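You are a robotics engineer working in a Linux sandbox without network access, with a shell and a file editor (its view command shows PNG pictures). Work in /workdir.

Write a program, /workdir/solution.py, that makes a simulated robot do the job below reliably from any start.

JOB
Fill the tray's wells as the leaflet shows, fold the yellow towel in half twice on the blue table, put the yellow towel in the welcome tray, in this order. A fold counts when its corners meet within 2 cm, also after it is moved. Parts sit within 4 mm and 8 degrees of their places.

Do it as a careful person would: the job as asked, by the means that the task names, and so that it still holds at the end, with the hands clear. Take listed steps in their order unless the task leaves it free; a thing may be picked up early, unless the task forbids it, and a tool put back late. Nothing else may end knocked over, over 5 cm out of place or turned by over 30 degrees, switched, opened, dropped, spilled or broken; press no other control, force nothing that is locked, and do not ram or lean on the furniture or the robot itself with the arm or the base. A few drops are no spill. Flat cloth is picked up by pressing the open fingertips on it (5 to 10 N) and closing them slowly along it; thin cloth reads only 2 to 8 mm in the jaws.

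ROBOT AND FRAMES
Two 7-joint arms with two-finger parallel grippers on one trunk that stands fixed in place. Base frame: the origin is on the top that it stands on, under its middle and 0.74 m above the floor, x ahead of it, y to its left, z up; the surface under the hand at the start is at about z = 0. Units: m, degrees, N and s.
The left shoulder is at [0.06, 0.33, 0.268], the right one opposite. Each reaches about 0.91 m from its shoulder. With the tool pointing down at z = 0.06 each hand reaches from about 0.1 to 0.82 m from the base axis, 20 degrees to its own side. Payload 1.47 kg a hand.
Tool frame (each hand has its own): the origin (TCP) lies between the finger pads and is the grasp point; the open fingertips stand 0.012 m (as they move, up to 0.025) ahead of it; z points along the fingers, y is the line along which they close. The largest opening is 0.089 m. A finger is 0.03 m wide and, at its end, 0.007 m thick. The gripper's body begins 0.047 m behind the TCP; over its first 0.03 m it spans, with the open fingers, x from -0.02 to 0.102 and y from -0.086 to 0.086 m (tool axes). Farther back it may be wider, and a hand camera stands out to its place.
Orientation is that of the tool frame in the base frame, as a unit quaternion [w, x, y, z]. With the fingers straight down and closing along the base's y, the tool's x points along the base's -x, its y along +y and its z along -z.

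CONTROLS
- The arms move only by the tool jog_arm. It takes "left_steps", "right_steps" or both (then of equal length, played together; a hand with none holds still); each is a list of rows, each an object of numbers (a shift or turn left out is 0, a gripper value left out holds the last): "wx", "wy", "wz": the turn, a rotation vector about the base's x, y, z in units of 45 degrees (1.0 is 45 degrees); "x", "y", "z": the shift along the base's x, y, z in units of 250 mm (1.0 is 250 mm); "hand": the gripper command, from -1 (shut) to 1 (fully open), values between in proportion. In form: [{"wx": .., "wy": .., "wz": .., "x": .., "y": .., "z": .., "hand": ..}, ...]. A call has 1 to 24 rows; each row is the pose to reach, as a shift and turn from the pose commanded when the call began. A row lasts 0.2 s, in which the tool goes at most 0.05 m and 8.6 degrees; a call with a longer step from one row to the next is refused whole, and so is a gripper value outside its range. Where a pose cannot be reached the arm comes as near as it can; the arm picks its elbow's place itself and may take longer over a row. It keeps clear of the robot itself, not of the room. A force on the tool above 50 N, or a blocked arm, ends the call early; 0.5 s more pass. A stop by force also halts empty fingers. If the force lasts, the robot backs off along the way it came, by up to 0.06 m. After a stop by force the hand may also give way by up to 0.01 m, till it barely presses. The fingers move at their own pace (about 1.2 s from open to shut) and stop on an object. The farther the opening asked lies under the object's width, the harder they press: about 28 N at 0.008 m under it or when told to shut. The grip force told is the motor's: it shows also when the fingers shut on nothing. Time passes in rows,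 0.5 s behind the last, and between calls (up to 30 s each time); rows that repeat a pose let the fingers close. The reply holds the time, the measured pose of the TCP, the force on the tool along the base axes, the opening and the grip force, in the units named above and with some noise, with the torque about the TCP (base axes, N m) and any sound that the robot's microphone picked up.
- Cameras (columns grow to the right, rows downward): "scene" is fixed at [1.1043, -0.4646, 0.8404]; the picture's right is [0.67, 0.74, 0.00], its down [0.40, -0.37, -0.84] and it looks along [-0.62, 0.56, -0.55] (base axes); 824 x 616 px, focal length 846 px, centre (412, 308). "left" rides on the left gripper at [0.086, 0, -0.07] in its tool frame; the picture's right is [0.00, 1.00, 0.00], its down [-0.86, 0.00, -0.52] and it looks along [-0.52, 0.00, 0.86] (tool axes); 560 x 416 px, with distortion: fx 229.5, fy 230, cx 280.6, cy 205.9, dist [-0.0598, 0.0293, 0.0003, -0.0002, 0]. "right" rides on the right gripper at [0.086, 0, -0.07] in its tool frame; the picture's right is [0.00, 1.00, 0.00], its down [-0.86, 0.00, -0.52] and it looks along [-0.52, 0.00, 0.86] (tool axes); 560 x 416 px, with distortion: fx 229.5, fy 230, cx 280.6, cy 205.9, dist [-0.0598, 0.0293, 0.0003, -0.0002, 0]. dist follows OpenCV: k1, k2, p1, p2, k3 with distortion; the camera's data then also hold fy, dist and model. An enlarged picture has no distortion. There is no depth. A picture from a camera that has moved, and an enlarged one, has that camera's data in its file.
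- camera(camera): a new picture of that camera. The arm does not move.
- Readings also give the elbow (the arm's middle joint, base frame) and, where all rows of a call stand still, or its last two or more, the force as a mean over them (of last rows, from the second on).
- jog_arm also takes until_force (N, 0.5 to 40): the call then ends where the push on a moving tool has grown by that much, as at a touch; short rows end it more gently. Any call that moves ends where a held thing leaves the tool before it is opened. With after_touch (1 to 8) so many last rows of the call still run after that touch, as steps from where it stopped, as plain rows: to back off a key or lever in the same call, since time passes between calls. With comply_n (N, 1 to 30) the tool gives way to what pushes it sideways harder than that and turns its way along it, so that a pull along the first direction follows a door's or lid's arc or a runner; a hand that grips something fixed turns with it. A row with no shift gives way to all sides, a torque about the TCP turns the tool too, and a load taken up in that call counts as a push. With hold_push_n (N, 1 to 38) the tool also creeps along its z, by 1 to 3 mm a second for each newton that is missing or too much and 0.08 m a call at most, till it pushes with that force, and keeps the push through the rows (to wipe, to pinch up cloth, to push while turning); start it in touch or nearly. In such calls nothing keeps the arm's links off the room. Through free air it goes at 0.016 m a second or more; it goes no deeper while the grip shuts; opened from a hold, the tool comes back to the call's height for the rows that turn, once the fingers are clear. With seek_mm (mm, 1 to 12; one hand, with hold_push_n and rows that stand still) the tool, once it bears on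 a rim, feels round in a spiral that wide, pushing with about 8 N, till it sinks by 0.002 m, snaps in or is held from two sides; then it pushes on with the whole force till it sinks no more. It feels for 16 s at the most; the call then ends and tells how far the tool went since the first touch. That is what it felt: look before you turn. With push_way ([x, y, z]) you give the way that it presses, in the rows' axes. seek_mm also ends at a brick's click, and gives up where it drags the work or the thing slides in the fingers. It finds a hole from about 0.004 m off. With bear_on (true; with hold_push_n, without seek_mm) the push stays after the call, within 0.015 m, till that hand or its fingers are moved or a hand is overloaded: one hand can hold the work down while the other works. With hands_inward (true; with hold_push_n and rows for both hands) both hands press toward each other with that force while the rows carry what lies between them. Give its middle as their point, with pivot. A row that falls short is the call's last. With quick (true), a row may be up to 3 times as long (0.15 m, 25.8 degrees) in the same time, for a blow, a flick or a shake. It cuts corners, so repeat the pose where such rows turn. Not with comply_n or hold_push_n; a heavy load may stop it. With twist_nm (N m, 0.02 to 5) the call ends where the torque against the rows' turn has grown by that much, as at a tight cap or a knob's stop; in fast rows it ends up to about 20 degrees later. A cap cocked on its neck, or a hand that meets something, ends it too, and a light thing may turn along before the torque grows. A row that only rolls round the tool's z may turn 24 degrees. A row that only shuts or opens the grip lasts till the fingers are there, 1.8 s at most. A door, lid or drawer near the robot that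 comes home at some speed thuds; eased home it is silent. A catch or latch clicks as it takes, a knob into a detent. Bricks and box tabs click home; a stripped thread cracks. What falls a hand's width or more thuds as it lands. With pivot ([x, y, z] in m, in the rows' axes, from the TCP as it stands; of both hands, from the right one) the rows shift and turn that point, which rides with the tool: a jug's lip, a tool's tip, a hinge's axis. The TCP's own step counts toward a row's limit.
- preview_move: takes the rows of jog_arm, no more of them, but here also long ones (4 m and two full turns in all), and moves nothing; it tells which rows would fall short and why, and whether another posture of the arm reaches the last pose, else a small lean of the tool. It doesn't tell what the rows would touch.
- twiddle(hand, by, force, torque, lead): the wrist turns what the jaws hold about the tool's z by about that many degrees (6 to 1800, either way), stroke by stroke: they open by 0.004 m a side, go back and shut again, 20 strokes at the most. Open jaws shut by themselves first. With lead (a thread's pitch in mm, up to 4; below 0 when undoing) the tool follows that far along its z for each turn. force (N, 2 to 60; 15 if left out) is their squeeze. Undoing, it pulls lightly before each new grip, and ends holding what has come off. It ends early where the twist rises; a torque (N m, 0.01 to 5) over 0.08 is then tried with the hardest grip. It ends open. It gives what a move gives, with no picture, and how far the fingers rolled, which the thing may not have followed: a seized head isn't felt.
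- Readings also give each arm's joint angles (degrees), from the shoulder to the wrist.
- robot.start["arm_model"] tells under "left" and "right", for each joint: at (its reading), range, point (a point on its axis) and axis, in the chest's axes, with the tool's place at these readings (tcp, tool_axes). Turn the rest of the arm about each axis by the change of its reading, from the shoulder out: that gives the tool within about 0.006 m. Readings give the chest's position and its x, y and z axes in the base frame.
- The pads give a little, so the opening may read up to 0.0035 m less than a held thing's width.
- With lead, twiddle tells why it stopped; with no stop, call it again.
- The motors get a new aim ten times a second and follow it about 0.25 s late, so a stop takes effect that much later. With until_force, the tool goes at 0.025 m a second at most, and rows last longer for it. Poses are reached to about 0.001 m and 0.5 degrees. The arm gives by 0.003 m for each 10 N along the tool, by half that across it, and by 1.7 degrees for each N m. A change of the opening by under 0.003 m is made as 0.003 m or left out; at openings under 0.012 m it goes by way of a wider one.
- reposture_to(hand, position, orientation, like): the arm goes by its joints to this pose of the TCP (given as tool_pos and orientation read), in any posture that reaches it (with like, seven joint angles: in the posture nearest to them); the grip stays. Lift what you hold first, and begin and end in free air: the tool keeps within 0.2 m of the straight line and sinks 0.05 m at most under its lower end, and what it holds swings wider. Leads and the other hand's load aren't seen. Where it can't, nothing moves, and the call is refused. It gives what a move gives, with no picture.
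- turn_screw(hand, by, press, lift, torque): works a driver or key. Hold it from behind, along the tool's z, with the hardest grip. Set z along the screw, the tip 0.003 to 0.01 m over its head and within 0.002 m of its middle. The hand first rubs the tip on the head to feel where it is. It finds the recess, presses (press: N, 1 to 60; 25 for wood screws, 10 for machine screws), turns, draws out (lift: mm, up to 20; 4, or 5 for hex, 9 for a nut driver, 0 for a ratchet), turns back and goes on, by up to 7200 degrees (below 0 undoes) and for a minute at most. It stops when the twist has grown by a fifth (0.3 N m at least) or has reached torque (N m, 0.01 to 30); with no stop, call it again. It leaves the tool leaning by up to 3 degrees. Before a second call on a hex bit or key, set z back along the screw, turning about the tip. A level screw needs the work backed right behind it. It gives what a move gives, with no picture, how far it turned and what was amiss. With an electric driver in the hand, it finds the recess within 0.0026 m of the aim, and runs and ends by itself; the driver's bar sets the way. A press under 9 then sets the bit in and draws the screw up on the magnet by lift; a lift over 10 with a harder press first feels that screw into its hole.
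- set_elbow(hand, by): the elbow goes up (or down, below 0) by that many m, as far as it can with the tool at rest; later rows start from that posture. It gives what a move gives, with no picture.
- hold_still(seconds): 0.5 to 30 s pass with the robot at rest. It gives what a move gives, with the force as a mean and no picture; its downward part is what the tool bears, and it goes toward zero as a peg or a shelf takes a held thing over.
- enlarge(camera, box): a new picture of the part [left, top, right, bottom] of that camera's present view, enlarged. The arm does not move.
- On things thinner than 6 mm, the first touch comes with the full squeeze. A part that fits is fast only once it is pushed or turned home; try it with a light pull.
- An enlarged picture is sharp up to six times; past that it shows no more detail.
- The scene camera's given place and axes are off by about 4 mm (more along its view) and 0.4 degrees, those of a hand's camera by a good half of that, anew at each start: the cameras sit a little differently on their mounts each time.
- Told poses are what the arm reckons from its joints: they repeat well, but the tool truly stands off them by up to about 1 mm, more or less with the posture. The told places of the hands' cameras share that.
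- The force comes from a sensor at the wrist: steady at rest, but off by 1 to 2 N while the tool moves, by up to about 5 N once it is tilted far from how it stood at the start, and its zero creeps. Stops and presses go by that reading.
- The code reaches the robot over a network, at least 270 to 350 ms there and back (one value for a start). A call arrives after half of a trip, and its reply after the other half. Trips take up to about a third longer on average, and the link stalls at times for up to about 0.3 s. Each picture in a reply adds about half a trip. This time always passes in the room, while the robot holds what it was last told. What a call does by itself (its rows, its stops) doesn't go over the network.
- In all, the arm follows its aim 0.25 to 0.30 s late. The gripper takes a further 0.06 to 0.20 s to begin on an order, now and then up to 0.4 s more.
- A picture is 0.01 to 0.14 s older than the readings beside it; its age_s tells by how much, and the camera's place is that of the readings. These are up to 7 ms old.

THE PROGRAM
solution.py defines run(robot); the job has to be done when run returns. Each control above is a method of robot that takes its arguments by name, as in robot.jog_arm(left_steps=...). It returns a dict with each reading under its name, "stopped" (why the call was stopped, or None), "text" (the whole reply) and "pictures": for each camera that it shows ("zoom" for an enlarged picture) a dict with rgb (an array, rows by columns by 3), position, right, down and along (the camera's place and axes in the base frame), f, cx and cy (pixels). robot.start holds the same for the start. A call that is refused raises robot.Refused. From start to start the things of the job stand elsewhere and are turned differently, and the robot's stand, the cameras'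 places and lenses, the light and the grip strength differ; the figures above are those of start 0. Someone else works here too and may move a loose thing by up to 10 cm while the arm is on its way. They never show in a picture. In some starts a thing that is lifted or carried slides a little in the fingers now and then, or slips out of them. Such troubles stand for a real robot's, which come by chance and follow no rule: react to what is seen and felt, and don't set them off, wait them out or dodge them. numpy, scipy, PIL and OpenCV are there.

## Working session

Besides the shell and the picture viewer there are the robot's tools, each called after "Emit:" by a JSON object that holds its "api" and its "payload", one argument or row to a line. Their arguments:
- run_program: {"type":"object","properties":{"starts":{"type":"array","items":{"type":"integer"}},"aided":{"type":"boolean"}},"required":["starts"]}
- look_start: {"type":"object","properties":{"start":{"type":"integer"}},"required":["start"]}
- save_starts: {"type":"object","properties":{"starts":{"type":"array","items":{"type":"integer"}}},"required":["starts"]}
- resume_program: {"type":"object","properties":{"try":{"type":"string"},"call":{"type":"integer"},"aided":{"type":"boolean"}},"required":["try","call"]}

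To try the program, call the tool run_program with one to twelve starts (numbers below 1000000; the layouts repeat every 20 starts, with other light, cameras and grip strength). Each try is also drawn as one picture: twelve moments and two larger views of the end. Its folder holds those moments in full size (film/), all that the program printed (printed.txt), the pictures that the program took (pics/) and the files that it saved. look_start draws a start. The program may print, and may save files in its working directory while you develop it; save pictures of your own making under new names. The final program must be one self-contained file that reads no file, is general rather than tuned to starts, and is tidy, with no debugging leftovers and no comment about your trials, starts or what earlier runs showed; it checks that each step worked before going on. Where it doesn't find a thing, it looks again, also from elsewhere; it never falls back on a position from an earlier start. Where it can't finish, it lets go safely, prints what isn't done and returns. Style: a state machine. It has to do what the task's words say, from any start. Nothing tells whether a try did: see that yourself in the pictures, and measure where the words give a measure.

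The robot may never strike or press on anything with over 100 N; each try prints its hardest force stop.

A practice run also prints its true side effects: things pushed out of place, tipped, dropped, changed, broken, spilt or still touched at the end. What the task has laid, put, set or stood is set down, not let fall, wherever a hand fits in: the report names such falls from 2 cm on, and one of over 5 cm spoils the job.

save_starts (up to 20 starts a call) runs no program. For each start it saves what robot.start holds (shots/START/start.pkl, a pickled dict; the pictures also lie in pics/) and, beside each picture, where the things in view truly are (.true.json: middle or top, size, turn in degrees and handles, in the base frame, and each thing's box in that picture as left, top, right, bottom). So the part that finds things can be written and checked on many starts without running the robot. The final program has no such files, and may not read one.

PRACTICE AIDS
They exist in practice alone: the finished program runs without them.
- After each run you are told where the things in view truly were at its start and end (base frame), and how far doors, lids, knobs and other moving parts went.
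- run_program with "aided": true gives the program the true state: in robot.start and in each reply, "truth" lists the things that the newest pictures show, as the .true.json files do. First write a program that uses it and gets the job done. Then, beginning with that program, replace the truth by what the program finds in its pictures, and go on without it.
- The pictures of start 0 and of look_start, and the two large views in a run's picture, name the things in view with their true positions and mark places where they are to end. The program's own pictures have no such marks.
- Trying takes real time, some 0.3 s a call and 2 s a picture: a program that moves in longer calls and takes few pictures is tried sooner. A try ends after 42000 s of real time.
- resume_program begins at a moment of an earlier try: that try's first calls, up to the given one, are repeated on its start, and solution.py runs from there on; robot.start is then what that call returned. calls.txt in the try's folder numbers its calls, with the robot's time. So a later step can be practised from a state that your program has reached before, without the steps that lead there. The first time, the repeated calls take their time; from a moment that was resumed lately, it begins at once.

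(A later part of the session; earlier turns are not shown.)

View /workdir/view/m0.jpg

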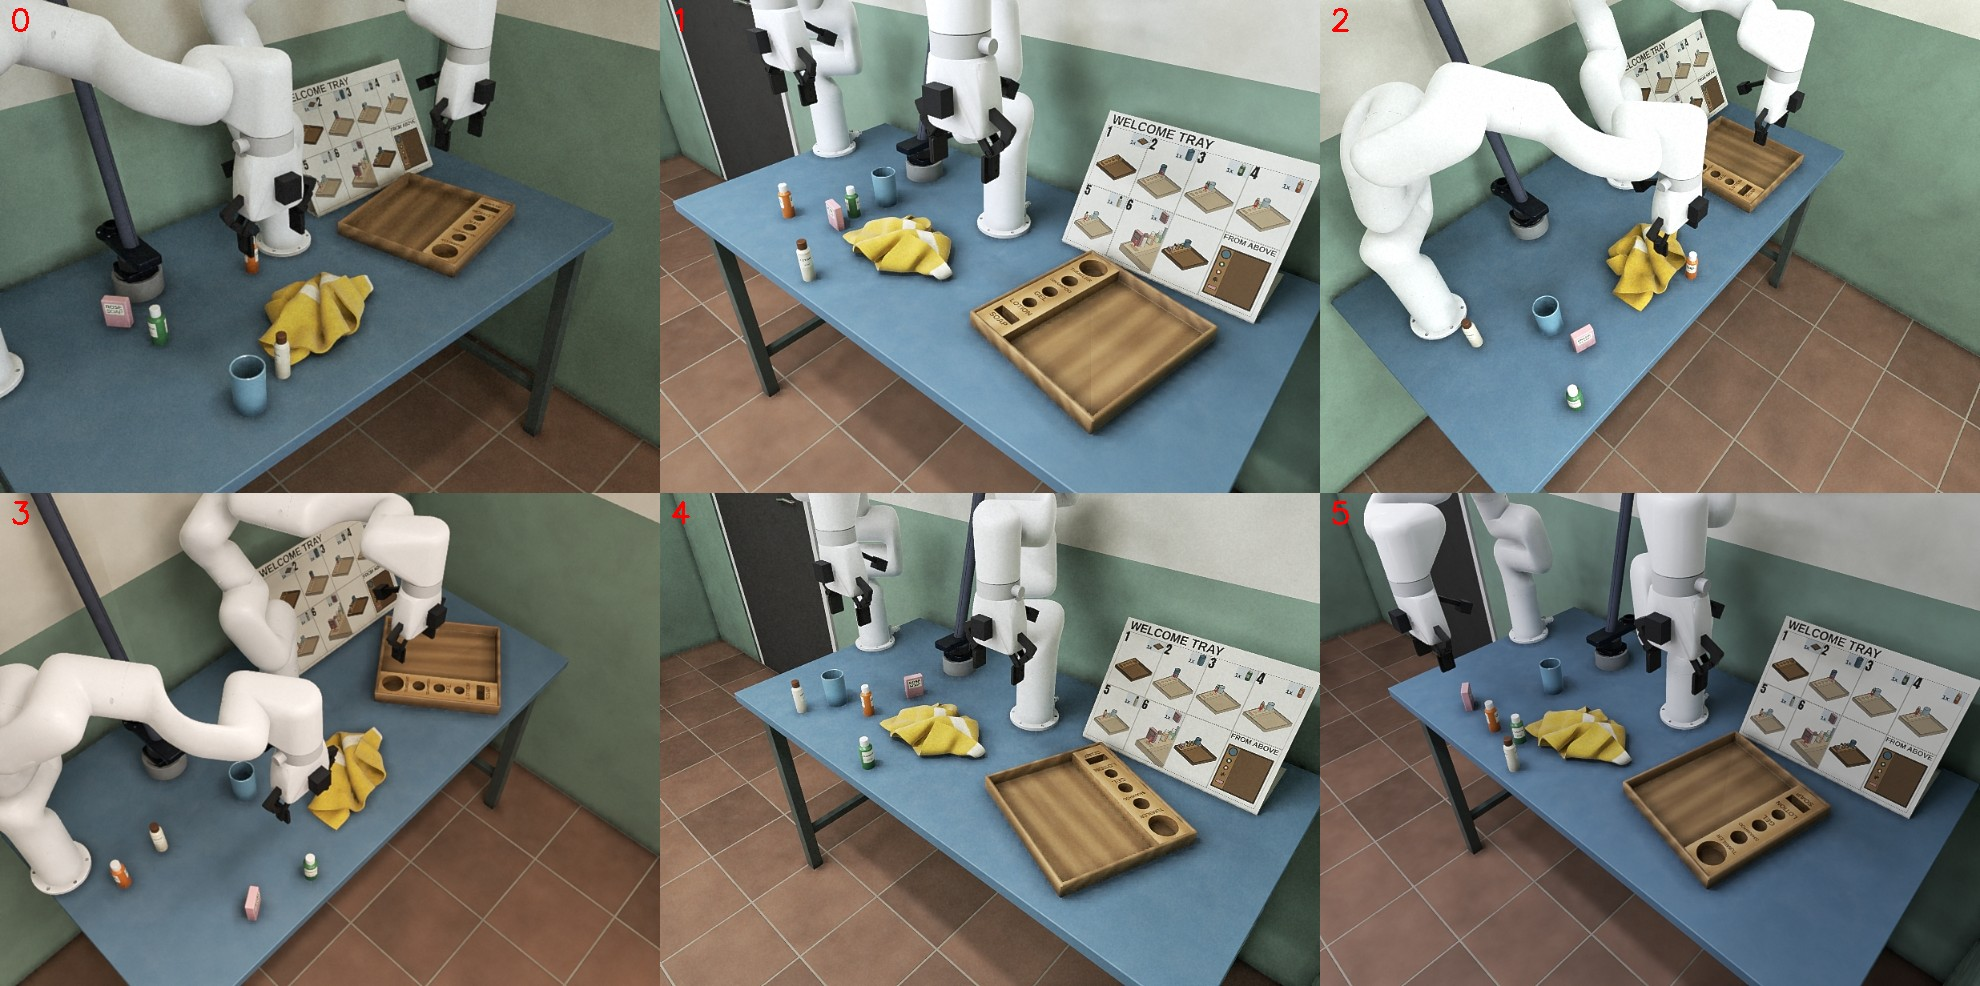

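View /workdir/view/m1.jpg

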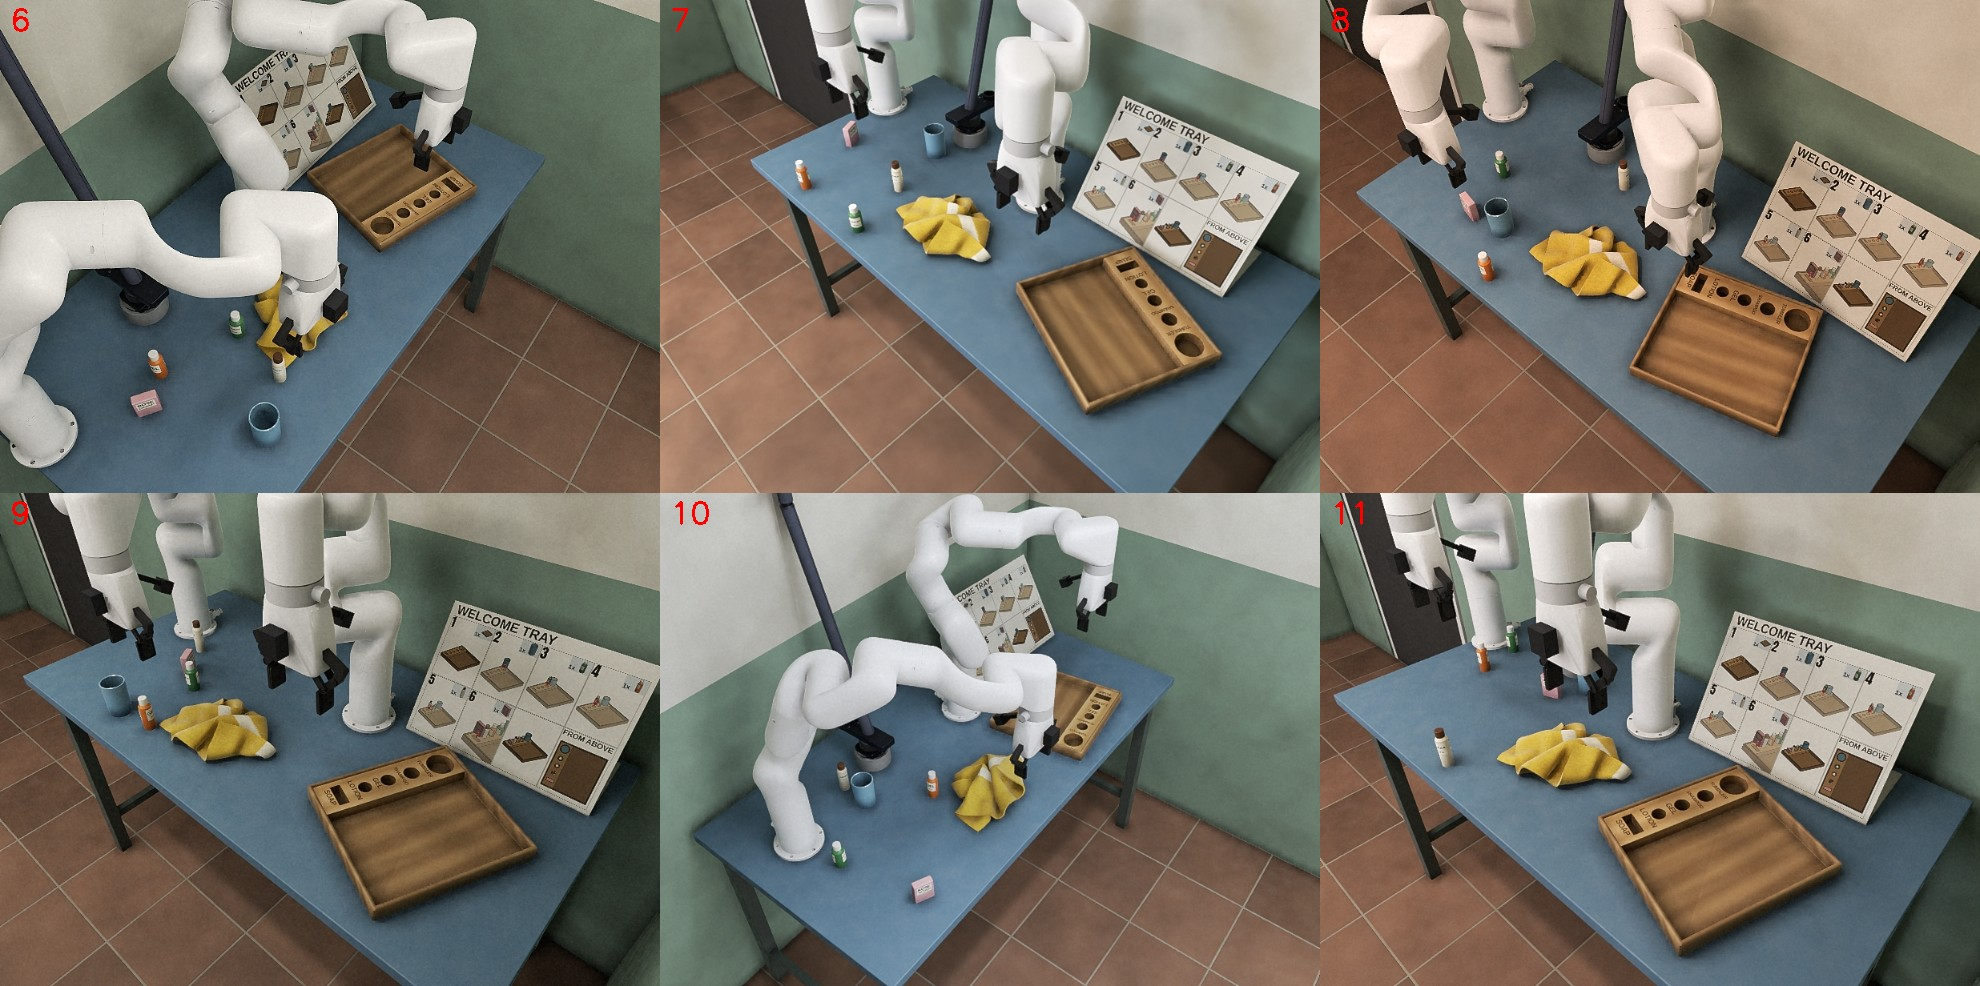

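View /workdir/view/m2.jpg

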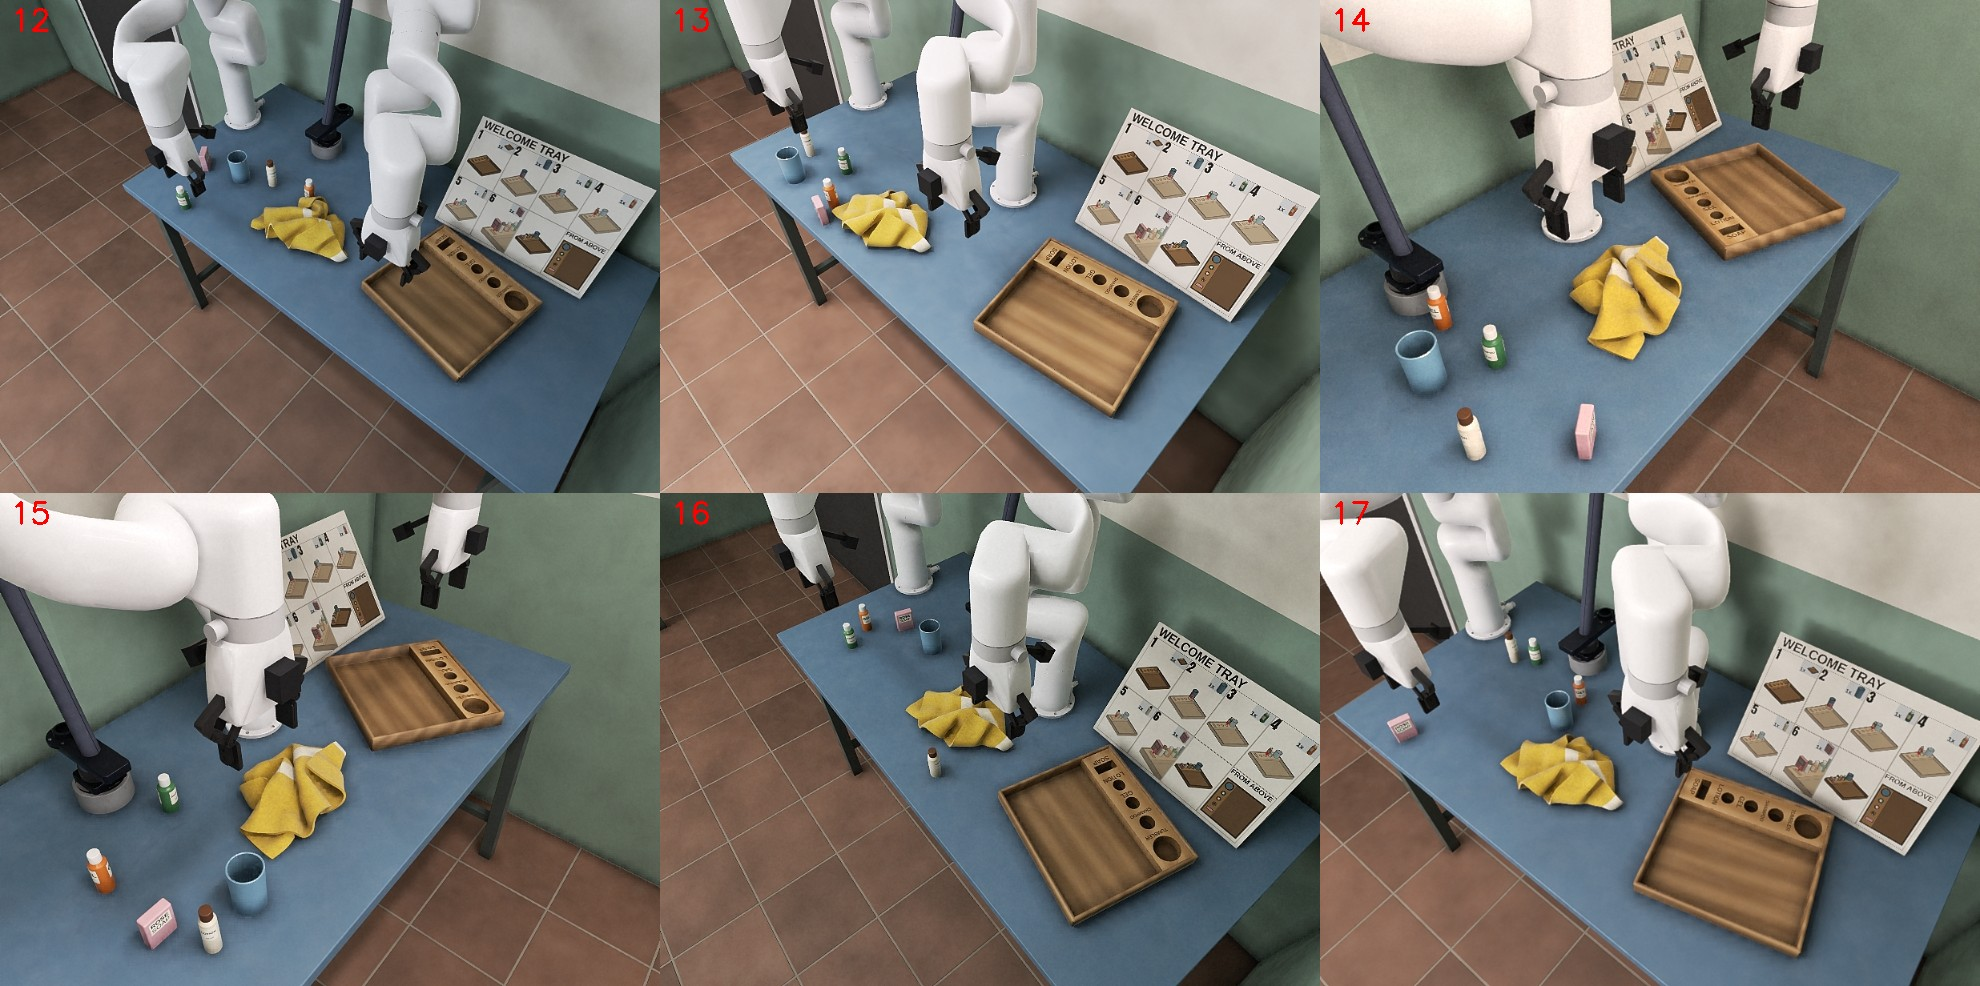

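```bash
cd /workdir; grep -E "cam|blue tooth|little|soap|leaflet" view/all.txt | sed 's/cam.*//; s/little //; s/ bottle//; s/blue tooth //; s/wrapped rose //' | awk '/^[0-9]/{printf "\n%s", $0; next}{printf " %s%s%s %s", $1,$2,$3,$NF}'; echo; grep leaflet view/all.txt; grep -E "blue tooth|little|soap" view/all.txt | sed -E 's/\[[^]]*\] (\[[^]]*\]).*/\1/' | sort | uniq -c
```

```text
0  tumbler[0.416,-0.024, -115.0 shampoo[0.173,-0.052, -3.0 gel[0.103,0.21, -34.0 lotion[0.395,0.061, -12.0 soap[0.079,-0.085, 41.0
1  tumbler[0.172,0.04, -26.0 shampoo[0.265,0.028, 55.0 gel[0.367,-0.09, -115.0 lotion[0.479,0.158, -24.0 soap[0.322,0.038, 79.0
2  tumbler[0.282,-0.175, 56.0 shampoo[0.462,-0.267, 36.0 gel[0.44,0.154, 27.0 lotion[0.186,-0.314, 37.0 soap[0.377,-0.16, 74.0
3  tumbler[0.201,0.076, -2.0 shampoo[0.461,0.031, 49.0 gel[0.186,-0.256, 174.0 lotion[0.175,-0.148, -123.0 soap[0.432,-0.107, 125.0
4  tumbler[0.354,-0.119, 166.0 shampoo[0.469,0.168, 167.0 gel[0.334,-0.006, -125.0 lotion[0.443,-0.151, 38.0 soap[0.193,0.015, -22.0
5  tumbler[0.211,-0.018, -99.0 shampoo[0.409,0.096, -29.0 gel[0.424,0.011, -124.0 lotion[0.479,0.168, 62.0 soap[0.411,-0.125, -126.0
6  tumbler[0.408,-0.069, 44.0 shampoo[0.212,0.071, -161.0 gel[0.145,-0.098, 16.0 lotion[0.351,0.041, 17.0 soap[0.185,-0.17, 57.0
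7  tumbler[0.122,-0.016, -131.0 shampoo[0.467,0.087, 137.0 gel[0.47,-0.152, -100.0 lotion[0.299,0.036, -69.0 soap[0.261,-0.236, -153.0
8  tumbler[0.359,-0.006, -116.0 shampoo[0.235,-0.139, -123.0 gel[0.471,0.075, -102.0 lotion[0.066,0.123, 23.0 soap[0.377,-0.098, -101.0 welcometrayleaflet 90.0
9  tumbler[0.433,-0.142, -74.0 shampoo[0.258,-0.081, -115.0 gel[0.422,-0.034, 27.0 lotion[0.129,-0.217, 49.0 soap[0.22,-0.148, -147.0
10  tumbler[0.097,-0.13, 95.0 shampoo[0.194,-0.315, 138.0 gel[0.225,0.0, 18.0 lotion[0.015,-0.127, -110.0 soap[0.422,-0.265, -115.0
11  tumbler[0.058,0.103, 22.0 shampoo[0.057,-0.23, -120.0 gel[0.178,-0.194, -112.0 lotion[0.467,0.098, 123.0 soap[0.138,0.051, -73.0
12  tumbler[0.268,-0.116, -103.0 shampoo[0.454,-0.154, 117.0 gel[0.208,0.112, -108.0 lotion[0.226,-0.023, 153.0 soap[0.3,-0.239, -141.0
13  tumbler[0.44,-0.139, -30.0 shampoo[0.325,-0.061, 120.0 gel[0.428,0.031, 80.0 lotion[0.353,-0.204, -16.0 soap[0.476,0.057, 74.0
14  tumbler[0.177,-0.103, 90.0 shampoo[0.229,-0.011, -170.0 gel[0.094,-0.015, 9.0 lotion[0.334,-0.135, 171.0 soap[0.445,-0.028, -55.0
15  tumbler[0.369,-0.002, 28.0 shampoo[0.119,0.052, -55.0 gel[0.172,-0.123, 168.0 lotion[0.38,-0.089, -132.0 soap[0.308,-0.125, 90.0
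16  tumbler[0.191,-0.031, 49.0 shampoo[0.366,-0.19, -7.0 gel[0.293,-0.229, 1.0 lotion[0.428,0.33, 33.0 soap[0.201,-0.158, 164.0
17  tumbler[0.198,0.092, -134.0 shampoo[0.081,-0.111, 133.0 gel[0.116,0.08, -37.0 lotion[0.111,-0.165, 15.0 soap[0.452,-0.171, -16.0
18  tumbler[0.226,0.0, 136.0 shampoo[0.402,-0.003, 85.0 gel[0.339,-0.134, -49.0 lotion[0.212,0.119, 17.0 soap[0.097,-0.037, -98.0
19  tumbler[0.43,-0.15, -102.0 shampoo[0.25,-0.104, 91.0 gel[0.433,0.112, -59.0 lotion[0.206,0.055, -45.0 soap[0.411,0.006, -58.0
    welcome tray leaflet [-0.047, 0.688, 0.133] [0.42, 0.193, 0.265] 90.0
     20     blue tooth tumbler [0.058, 0.055, 0.085]
     20     little gel bottle [0.028, 0.028, 0.085]
     20     little lotion bottle [0.026, 0.026, 0.092]
     20     little shampoo bottle [0.031, 0.031, 0.078]
     20     wrapped rose soap [0.049, 0.019, 0.062]
```

```bash
cd /workdir; cat > solution.py <<'EOF'
import numpy as np, time, os
from scipy.spatial.transform import Rotation as Rot
def run(robot):
    print(os.getcwd(), os.listdir('.'), os.path.exists('/workdir/shots'))
    t=time.time()
    r=robot.enlarge(camera='scene', box=[495,130,824,405]); print(r['text'], list(r['pictures']), r['pictures']['zoom']['rgb'].shape, time.time()-t)
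    r=robot.enlarge(camera='scene', box=[560,265,680,355])
    r=robot.enlarge(camera='scene', box=[665,290,795,400])
    def mv(hand, d, n):
        rows=[dict(x=d[0]*k/n/.25,y=d[1]*k/n/.25,z=d[2]*k/n/.25) for k in range(1,n+1)]
        t=time.time()
        r=robot.jog_arm(**{hand+'_steps':rows}); print(r['text'], list(r.keys()), list(r['pictures']), time.time()-t)
        return r
    mv('left',[-0.13,0.12,-0.10],6)
    t=time.time(); r=robot.camera(camera='left'); print(r['text'], time.time()-t)
    r=robot.enlarge(camera='left', box=[100,40,460,310]); print({k:v for k,v in r['pictures']['zoom'].items() if k!='rgb'}, r['pictures']['zoom']['rgb'].shape)
    mv('right',[-0.13,0.16,-0.13],6)
    r=robot.camera(camera='right')
    r=robot.enlarge(camera='right', box=[100,40,460,310])
    print(robot.preview_move(left_steps=[dict(x=0.6,y=-3.7,z=-0.6)])['text'])
    print(robot.hold_still(seconds=1)['text'])
EOF
```

```text
(no output)
```

Emit:
{"api": "run_program", "payload": {
  "starts": [1],
  "aided": true
}}

```text
start 1: the program ran to its end; ended at 10 s after 11 calls; force stops 0; side effects: none; picture: runs/003_start1/film.png
truly, at the start (base frame, m): oak welcome tray middle [0.244, 0.678, 0.017], turned 78.0 degrees; blue tooth tumbler middle [0.172, 0.04, 0.043], turned -26.0 degrees; little shampoo bottle middle [0.265, 0.028, 0.039], turned 55.0 degrees; little gel bottle middle [0.367, -0.09, 0.043], turned -115.0 degrees; little lotion bottle middle [0.479, 0.158, 0.046], turned -24.0 degrees; wrapped rose soap middle [0.322, 0.038, 0.031], turned 79.0 degrees; yellow towel middle [0.284, 0.238, 0.022], its own corners [[0.196, 0.189, 0.009], [0.313, 0.321, 0.003], [0.296, 0.258, 0.064], [0.343, 0.087, 0.003]], 25% lying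 open; blue table top [0.17, 0.3, 0.0], turned 90.0 degrees; welcome tray top [0.251, 0.715, 0.006], turned 78.0 degrees
truly, at the end (base frame, m): oak welcome tray middle [0.244, 0.678, 0.017], turned 78.0 degrees; blue tooth tumbler middle [0.172, 0.04, 0.043], turned -26.0 degrees; little shampoo bottle middle [0.265, 0.028, 0.039], turned 55.0 degrees; little gel bottle middle [0.367, -0.09, 0.043], turned -115.0 degrees; little lotion bottle middle [0.479, 0.158, 0.046], turned -24.0 degrees; wrapped rose soap middle [0.322, 0.038, 0.031], turned 79.0 degrees; yellow towel middle [0.284, 0.238, 0.022], its own corners [[0.196, 0.189, 0.009], [0.313, 0.321, 0.003], [0.296, 0.258, 0.064], [0.343, 0.087, 0.003]], 25% lying open; blue table top [0.17, 0.3, 0.0], turned 90.0 degrees; welcome tray top [0.251, 0.715, 0.006], turned 78.0 degrees; welcome tray leaflet middle [-0.064, 0.686, 0.133], turned 90.0 degrees
, -3.0e-04]), 'down': array([ 0.857 , -0.0018,  0.5152]), 'along': array([ 0.5152, -0.0015, -0.857 ]), 'f': 341.6, 'cx': 280.6, 'cy': 254.2, 'age_s': 0.107} (414, 560, 3)
t: 6.7
left_tool_pos: [0.2689, 0.644, 0.2453]
left_orientation: [-0.002, 0.001, 1.0, -0.001]
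left_ft_force: [-0.2, -0.1, 0.1]
left_torque: [0.03, -0.02, 0.0]
left_opening: 0.0889
left_grasp_force: 0.0
left_joint angles: [-65.1, -18.5, 7.9, 132.6, 2.7, 65.9, 121.2]
left_elbow: [0.048, 0.2869, 0.562]
right_tool_pos: [0.2681, 0.2197, 0.2285]
right_orientation: [0.0, 0.0, 1.0, 0.0]
right_ft_force: [0.1, 0.0, 0.1]
right_torque: [-0.01, 0.03, 0.0]
right_opening: 0.0889
right_grasp_force: 0.0
right_joint angles: [60.0, 23.5, 11.7, 86.4, -5.0, 70.6, -107.6]
right_elbow: [0.1329, -0.183, 0.5162]
right hand out of reach, approached as far as the arm can: row 6 (row 6: the arm would meet the other arm; short by 0.027 m and 0.0 degrees)
right joints allow a turn about the tool's z of: [0.0, -70.0]
chest position: [-0.0001, 0.0, 0.268]
chest axes: [[1.0, 0.0, 0.0], [0.0, 1.0, 0.0], [0.0, 0.0, 1.0]] ['stopped', 'text', 't', 'left_tool_pos', 'left_orientation', 'left_ft_force', 'left_torque', 'left_opening', 'left_grasp_force', 'left_joint angles', 'left_elbow', 'right_tool_pos', 'right_orientation', 'right_ft_force', 'right_torque', 'right_opening', 'right_grasp_force', 'right_joint angles', 'right_elbow', 'right hand out of reach, approached as far as the arm can', "right joints allow a turn about the tool's z of", 'chest position', 'chest axes', 'truth', 'pictures'] [] 5.365630865097046
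left hand would fall short: row 1 (row 1: the arm would meet the other arm; short by 0.844 m and 0.0 degrees; no clear posture reaches the last pose from here)
t: 9.9
left_tool_pos: [0.2692, 0.6437, 0.2454]
left_orientation: [-0.002, 0.001, 1.0, -0.001]
left_ft_force: [0.0, -0.1, 0.2]
left_mean force: [-0.12, -0.15, 0.13]
left_torque: [0.02, 0.0, 0.0]
left_opening: 0.0889
left_grasp_force: 0.1
left_joint angles: [-65.1, -18.5, 8.0, 132.6, 2.7, 65.9, 121.3]
left_elbow: [0.048, 0.2869, 0.562]
right_tool_pos: [0.2682, 0.2196, 0.2285]
right_orientation: [0.0, 0.0, 1.0, 0.0]
right_ft_force: [-0.1, -0.1, 0.3]
right_mean force: [-0.11, -0.11, 0.26]
right_torque: [0.01, 0.0, 0.0]
right_opening: 0.0889
right_grasp_force: 0.1
right_joint angles: [59.9, 23.4, 11.7, 86.5, -4.9, 70.5, -107.7]
right_elbow: [0.1329, -0.183, 0.5162]
chest position: [-0.0001, 0.0, 0.268]
chest axes: [[1.0, 0.0, 0.0], [0.0, 1.0, 0.0], [0.0, 0.0, 1.0]]
```

```bash
cd /workdir; ls runs/003_start1 runs/003_start1/*/; head -c 5000 runs/003_start1/printed.txt | grep -vE "joint angles|elbow|chest|torque|orientation"; cat runs/003_start1/calls.txt | cut -c1-200
```

```text
runs/003_start1:
calls.txt
film
film.png
pics
printed.txt
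solution.py

runs/003_start1/film/:
00_0s.png
01_0s.png
02_0s.png
03_7s.png
04_7s.png
05_7s.png
06_7s.png
07_7s.png
08_7s.png
09_10s.png
10_10s.png
11_10s.png

runs/003_start1/pics/:
000_left.json
000_left.png
000_right.json
000_right.png
000_scene.json
000_scene.png
001_zoom.json
001_zoom.png
002_zoom.json
002_zoom.png
003_zoom.json
003_zoom.png
005_left.json
005_left.png
006_zoom.json
006_zoom.png
009_right.json
009_right.png
010_zoom.json
010_zoom.png
/workdir/runs/003_start1 ['.link', 'solution.py', 'printed.txt', 'pics'] True
2.24 times; it has an f, cx and cy of its own ['zoom'] (616, 824, 3) 1.8719274997711182
t: 3.6
left_tool_pos: [0.2686, 0.644, 0.2448]
left_ft_force: [-0.2, -0.1, 0.1]
left_opening: 0.0889
left_grasp_force: 0.0
right_tool_pos: [0.384, 0.0772, 0.3441]
right_ft_force: [0.0, 0.0, 0.0]
right_opening: 0.0889
right_grasp_force: 0.0
left joints allow a turn about the tool's z of: [310.0, -60.0]
taken 1.6359553337097168
{'position': array([0.183 , 0.6442, 0.3162]), 'right': array([ 2.4e-03,  1.0e+00, -3.0e-04]), 'down': array([ 0.857 , -0.0018,  0.5152]), 'along': array([ 0.5152, -0.0015, -0.857 ]), 'f': 341.6, 'cx': 280.6, 'cy': 254.2, 'age_s': 0.107} (414, 560, 3)
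t: 6.7
left_tool_pos: [0.2689, 0.644, 0.2453]
left_ft_force: [-0.2, -0.1, 0.1]
left_opening: 0.0889
left_grasp_force: 0.0
right_tool_pos: [0.2681, 0.2197, 0.2285]
right_ft_force: [0.1, 0.0, 0.1]
right_opening: 0.0889
right_grasp_force: 0.0
right hand out of reach, approached as far as the arm can: row 6 (row 6: the arm would meet the other arm; short by 0.027 m and 0.0 degrees)
right joints allow a turn about the tool's z of: [0.0, -70.0]
left hand would fall short: row 1 (row 1: the arm would meet the other arm; short by 0.844 m and 0.0 degrees; no clear posture reaches the last pose from here)
t: 9.9
left_tool_pos: [0.2692, 0.6437, 0.2454]
left_ft_force: [0.0, -0.1, 0.2]
left_mean force: [-0.12, -0.15, 0.13]
left_opening: 0.0889
left_grasp_force: 0.1
right_tool_pos: [0.2682, 0.2196, 0.2285]
right_ft_force: [-0.1, -0.1, 0.3]
right_mean force: [-0.11, -0.11, 0.26]
right_opening: 0.0889
right_grasp_force: 0.1
1 0.2 s enlarge
2 0.8 s enlarge
3 1.3 s enlarge
4 3.6 s jog_arm
5 3.9 s camera
6 4.5 s enlarge
7 6.7 s jog_arm
8 7.1 s camera
9 7.6 s enlarge
10 8.1 s preview_move
11 9.9 s hold_still
```

```bash
cd /workdir; python3 -c "
import cv2, numpy as np
p='runs/003_start1/pics/'
a=[cv2.imread(p+f) for f in ['001_zoom.png','002_zoom.png','003_zoom.png']]
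b=[cv2.resize(cv2.imread(p+f),(824,616)) for f in ['005_left.png','009_right.png','010_zoom.png']]
a=[cv2.resize(x,(824,616)) for x in a]
cv2.imwrite('view/a.jpg',np.vstack([np.hstack(a[:2]),np.hstack([a[2],b[0]]),np.hstack(b[1:])]),[1,92])
"
```

```text
(no output)
```

View /workdir/view/a.jpg

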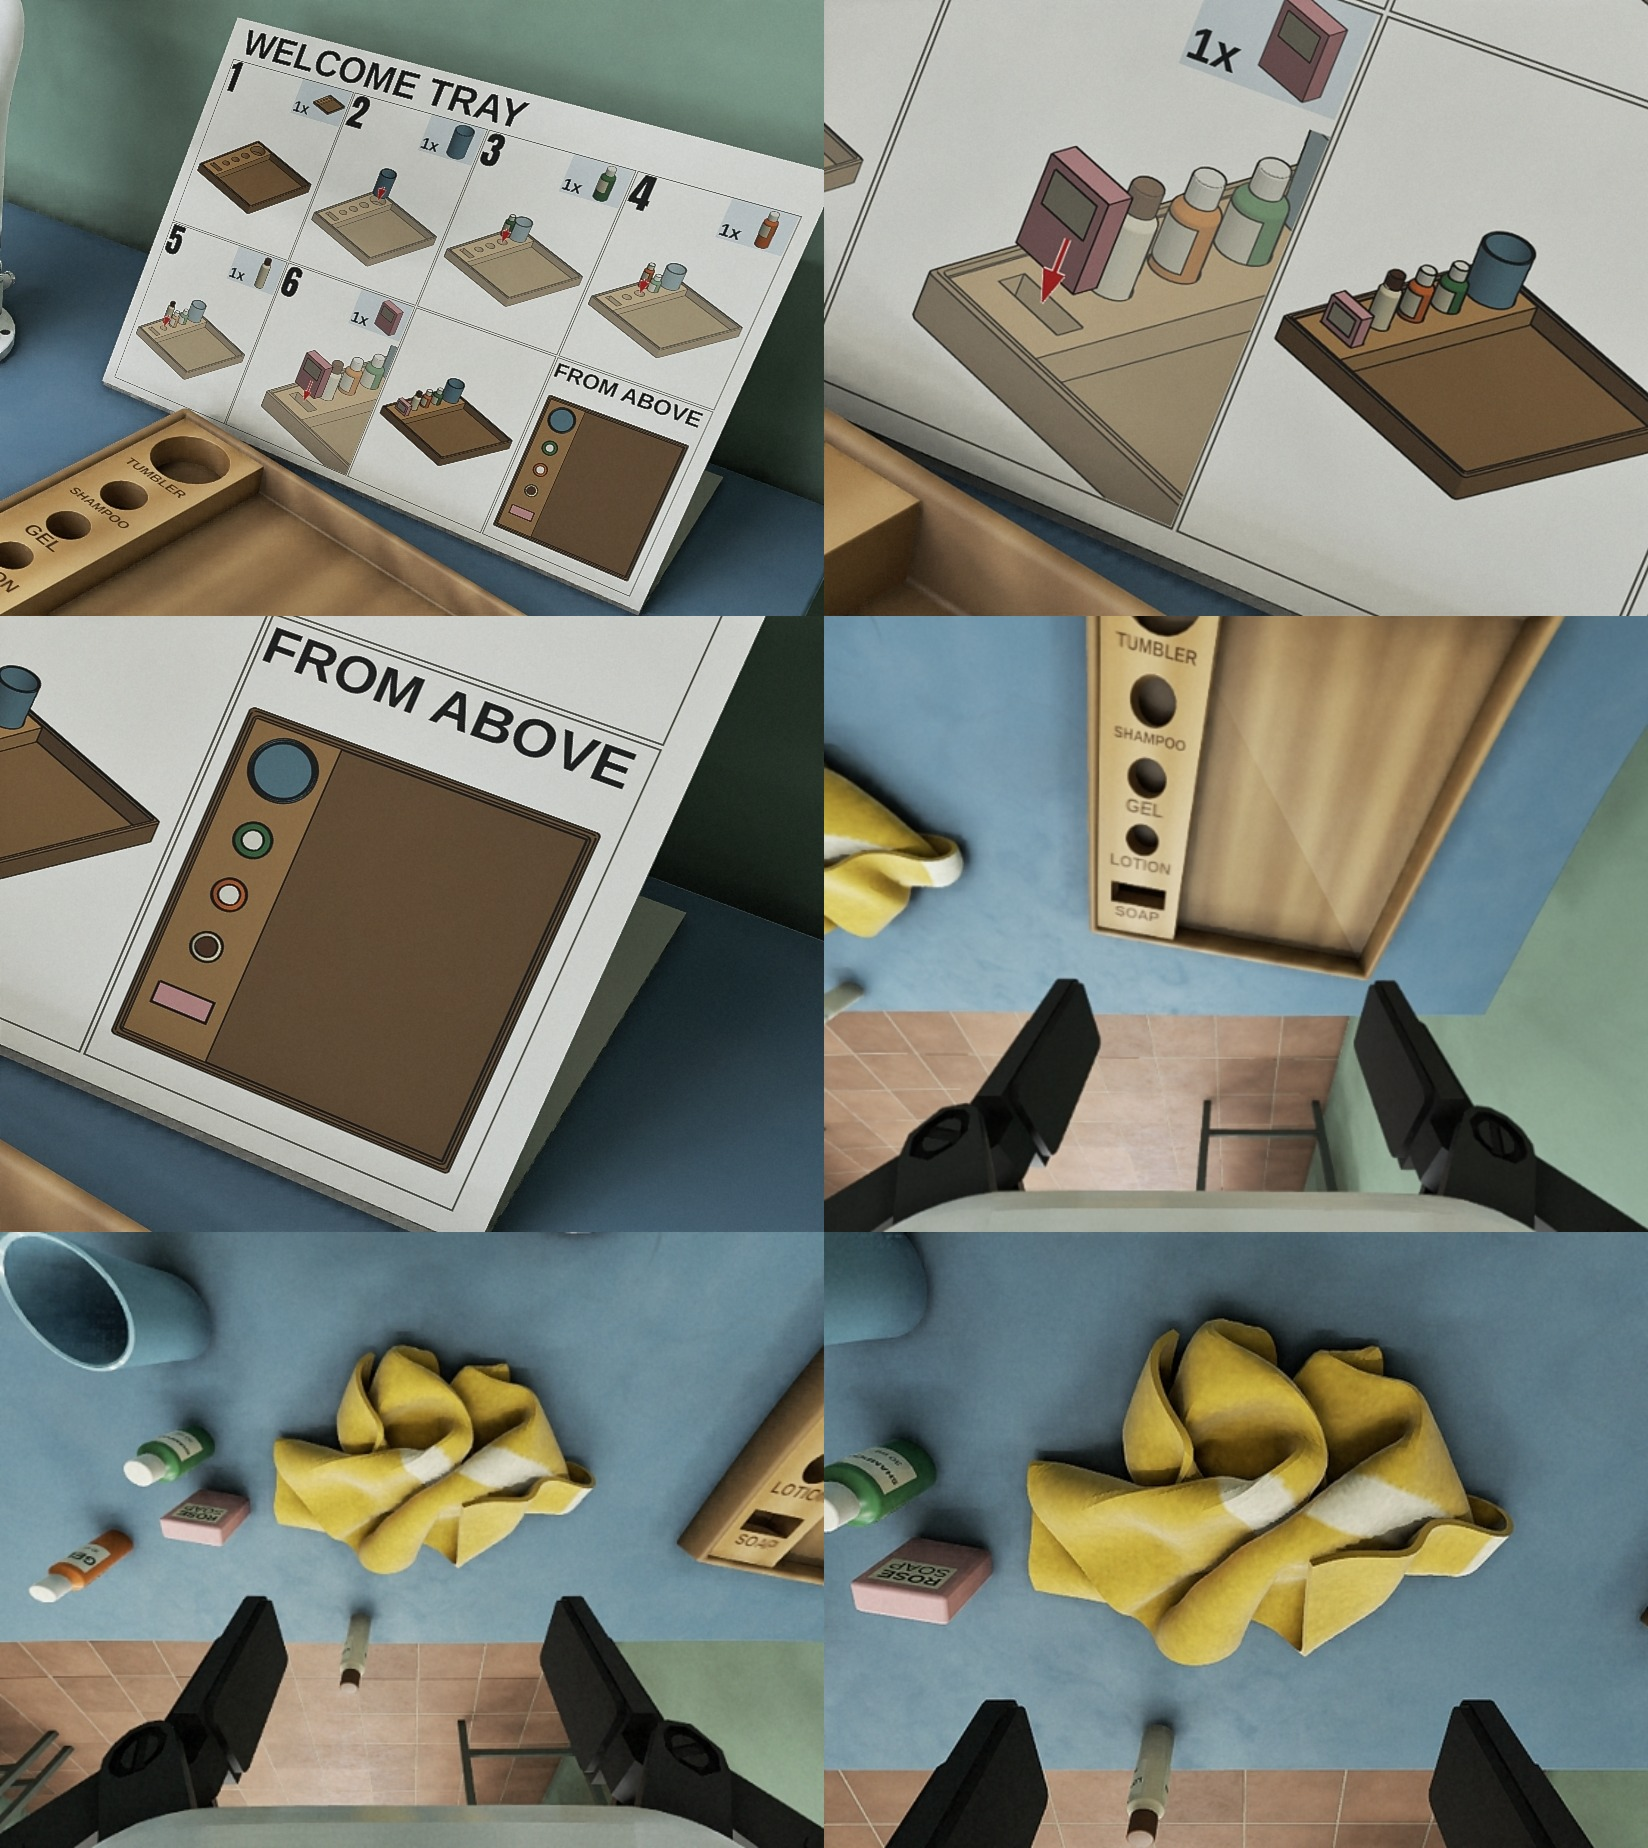

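```bash
mkdir -p /workdir/dev; cd /workdir/dev; cat > lib0.py <<'EOF'
import numpy as np, cv2, time, json, pickle
from scipy.spatial.transform import Rotation as Rot
SH={'left':np.array([0.06,0.33]),'right':np.array([0.06,-0.33])}
def wrap(a): return (a+180)%360-180
def q2R(q): return Rot.from_quat([q[1],q[2],q[3],q[0]]).as_matrix()
def down(yaw, pitch=0, roll=0):
    c,s=np.cos(np.radians(yaw)),np.sin(np.radians(yaw))
    R=np.array([[c,s,0],[s,-c,0],[0,0,-1.]])
    return R@Rot.from_euler('YX',[pitch,roll],degrees=True).as_matrix()
def az(h,p): return np.degrees(np.arctan2(p[1]-SH[h][1],p[0]-SH[h][0]))
class Bot:
    def __init__(s,robot):
        s.r=robot; s.last=robot.start; s.t0=time.time(); s.truth=robot.start.get('truth')
    def upd(s,r):
        if 'left_tool_pos' in r: s.last=r
        if r.get('truth'): s.truth=r['truth']
        for l in r['text'].split('\n'):
            if any(k in l for k in ['reach','stop','sound','heard','short','left the','touch','slid']) : print('   !!',l)
        if r.get('stopped'): print('   stopped:',r['stopped'])
        return r
    def pos(s,h): return np.array(s.last[h+'_tool_pos'])
    def R(s,h): return q2R(s.last[h+'_orientation'])
    def opening(s,h): return s.last[h+'_opening']
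    def force(s,h): return np.array(s.last[h+'_ft_force'])
    def thing(s,n):
        T=s.truth['things'] if isinstance(s.truth,dict) else s.truth
        for t in T:
            if n in t['name']: return t
    def follow(s,paths,**kw):
        n=max(len(p) for p in paths.values()); r=None
        for i in range(0,n,24):
            a={}
            for h,p in paths.items():
                p=list(p)+[p[-1]]*(n-len(p)); p0,R0=s.pos(h),s.R(h); rows=[]
                for P,R,g in p[i:i+24]:
                    d=(P-p0)/.25; w=Rot.from_matrix(R@R0.T).as_rotvec(degrees=True)/45
                    row=dict(zip(['x','y','z','wx','wy','wz'],map(float,[*d,*w])))
                    if g is not None: row['hand']=float(np.clip(2*g/0.089-1,-1,1))
                    rows.append(row)
                a[h+'_steps']=rows
            r=s.upd(s.r.jog_arm(**a,**kw))
            if r.get('stopped'): break
        return r
    def line(s,h,P,R=None,g=None,step=0.04,n=None,start=None):
        p0,R0=start or (s.pos(h),s.R(h)); R=R0 if R is None else R; P=np.array(P,float)
        w=Rot.from_matrix(R@R0.T).as_rotvec()
        n=n or max(1,int(np.ceil(max(np.linalg.norm(P-p0)/step,np.degrees(np.linalg.norm(w))/7.3))))
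        return [(p0+(P-p0)*k/n,Rot.from_rotvec(w*k/n).as_matrix()@R0,g) for k in range(1,n+1)]
    def sweep(s,h,P,R,g=None,step=0.04):
        p0,R0=s.pos(h),s.R(h); P=np.array(P,float)
        def cyl(p,R):
            a=az(h,p); tilt=Rot.align_vectors([R[:,2]],[[0,0,-1.]])[0]
            x=tilt.inv().apply(R[:,0]); yaw=np.degrees(np.arctan2(x[1],x[0]))
            return np.array([a,np.linalg.norm(p[:2]-SH[h]),p[2],wrap(yaw-a),*tilt.as_rotvec()])
        a,b=cyl(p0,R0),cyl(P,R)
        def pose(u):
            c=a+(b-a)*u; t=np.radians(c[0])
            return np.array([*(SH[h]+c[1]*np.array([np.cos(t),np.sin(t)])),c[2]]),Rot.from_rotvec(c[4:]).as_matrix()@down(c[0]+c[3])
        n=1
        while True:
            ps=[pose(k/n) for k in range(n+1)]
            if all(np.linalg.norm(x[0]-y[0])<=step and np.degrees(Rot.from_matrix(x[1]@y[1].T).magnitude())<=7.3 for x,y in zip(ps,ps[1:])): break
            n+=1
        return [(p,R,g) for p,R in ps[1:]]
    def go(s,h,P,R=None,g=None,step=0.04,**kw): return s.follow({h:s.line(h,P,R,g,step)},**kw)
    def travel(s,h,P,R,g=None): return s.follow({h:s.sweep(h,P,R,g)})
    def grip(s,h,g,n=1,**kw):
        return s.upd(s.r.jog_arm(**{h+'_steps':[dict(hand=float(np.clip(2*g/0.089-1,-1,1)))]*n},**kw))
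    def cam(s,c): return s.upd(s.r.camera(camera=c))['pictures'][c]
    def zoom(s,c,box): return s.upd(s.r.enlarge(camera=c,box=[int(b) for b in box]))['pictures']['zoom']
    def say(s,m,h=None):
        x=''
        for h in ([h] if h else ['left','right']): x+=f" | {h[0]} {s.last[h+'_tool_pos']} o={s.opening(h)} F={s.last[h+'_ft_force']}"
        print(f"[{s.last['t']:.0f}s/{time.time()-s.t0:.0f}s] {m}{x}",flush=True)
def axes(p): return np.array([p['right'],p['down'],p['along']],float)
def project(p,X):
    X=np.asarray(X,float); c=(X-np.array(p['position']))@axes(p).T
    x,y=c[...,0]/c[...,2],c[...,1]/c[...,2]
    if p.get('dist') is not None:
        k1,k2,p1,p2,k3=p['dist']; r=x*x+y*y; k=1+r*(k1+r*(k2+r*k3))
        x,y=x*k+2*p1*x*y+p2*(r+2*x*x),y*k+p1*(r+2*y*y)+2*p2*x*y
    return np.stack([p['f']*x+p['cx'],p.get('fy',p['f'])*y+p['cy']],-1)
def load(path):
    p=json.load(open(path.replace('.png','.json'))); p['rgb']=cv2.imread(path)[...,::-1].copy(); return p
def ortho(p,c,yaw,half,res,z):
    u=np.arange(-half[0],half[0],res); v=np.arange(half[1],-half[1],-res); U,V=np.meshgrid(u,v)
    cs,sn=np.cos(np.radians(yaw)),np.sin(np.radians(yaw))
    X=np.stack([c[0]+cs*U-sn*V,c[1]+sn*U+cs*V,np.full_like(U,z)],-1)
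    uv=project(p,X).astype(np.float32)-0.5
    return cv2.remap(p['rgb'],uv[...,0],uv[...,1],cv2.INTER_LINEAR)
EOF
cat > /workdir/solution.py <<'EOF'
import sys; sys.path.insert(0,'/workdir/dev')
from lib0 import *
def run(robot):
    b=Bot(robot); print(robot.start['truth'])
    t=b.thing('oak'); c=np.array(t['centre']); yaw=t['yaw']
    ex=np.array([np.cos(np.radians(yaw)),np.sin(np.radians(yaw)),0]); ey=np.array([-ex[1],ex[0],0])
    w=c-0.105*ex
    for psi in [180,90,0,-90]:
        R=down(psi); P=w+R[:,0]*0.05; P[2]=0.17
        b.travel('left',P,R); b.say('view %d'%psi,'left'); print(b.last['left_joint angles'])
        p=b.cam('left'); uv=project(p,[*w[:2],0.03]); print(uv)
        b.zoom('left',[max(0,uv[0]-190),max(0,uv[1]-140),uv[0]+190,max(0,uv[1]-140)+282])
    b.travel('left',[0.3,0.6,0.3],down(30))
    # soap and bottles from near
    for psi,P in [(60,[0.33,0.12,0.16]),(-30,[0.36,0.0,0.16]),(-100,[0.28,-0.05,0.16])]:
        b.travel('right',P,down(psi)); b.say('view','right'); p=b.cam('right'); b.zoom('right',[130,10,430,240])
EOF
```

```text
(no output)
```

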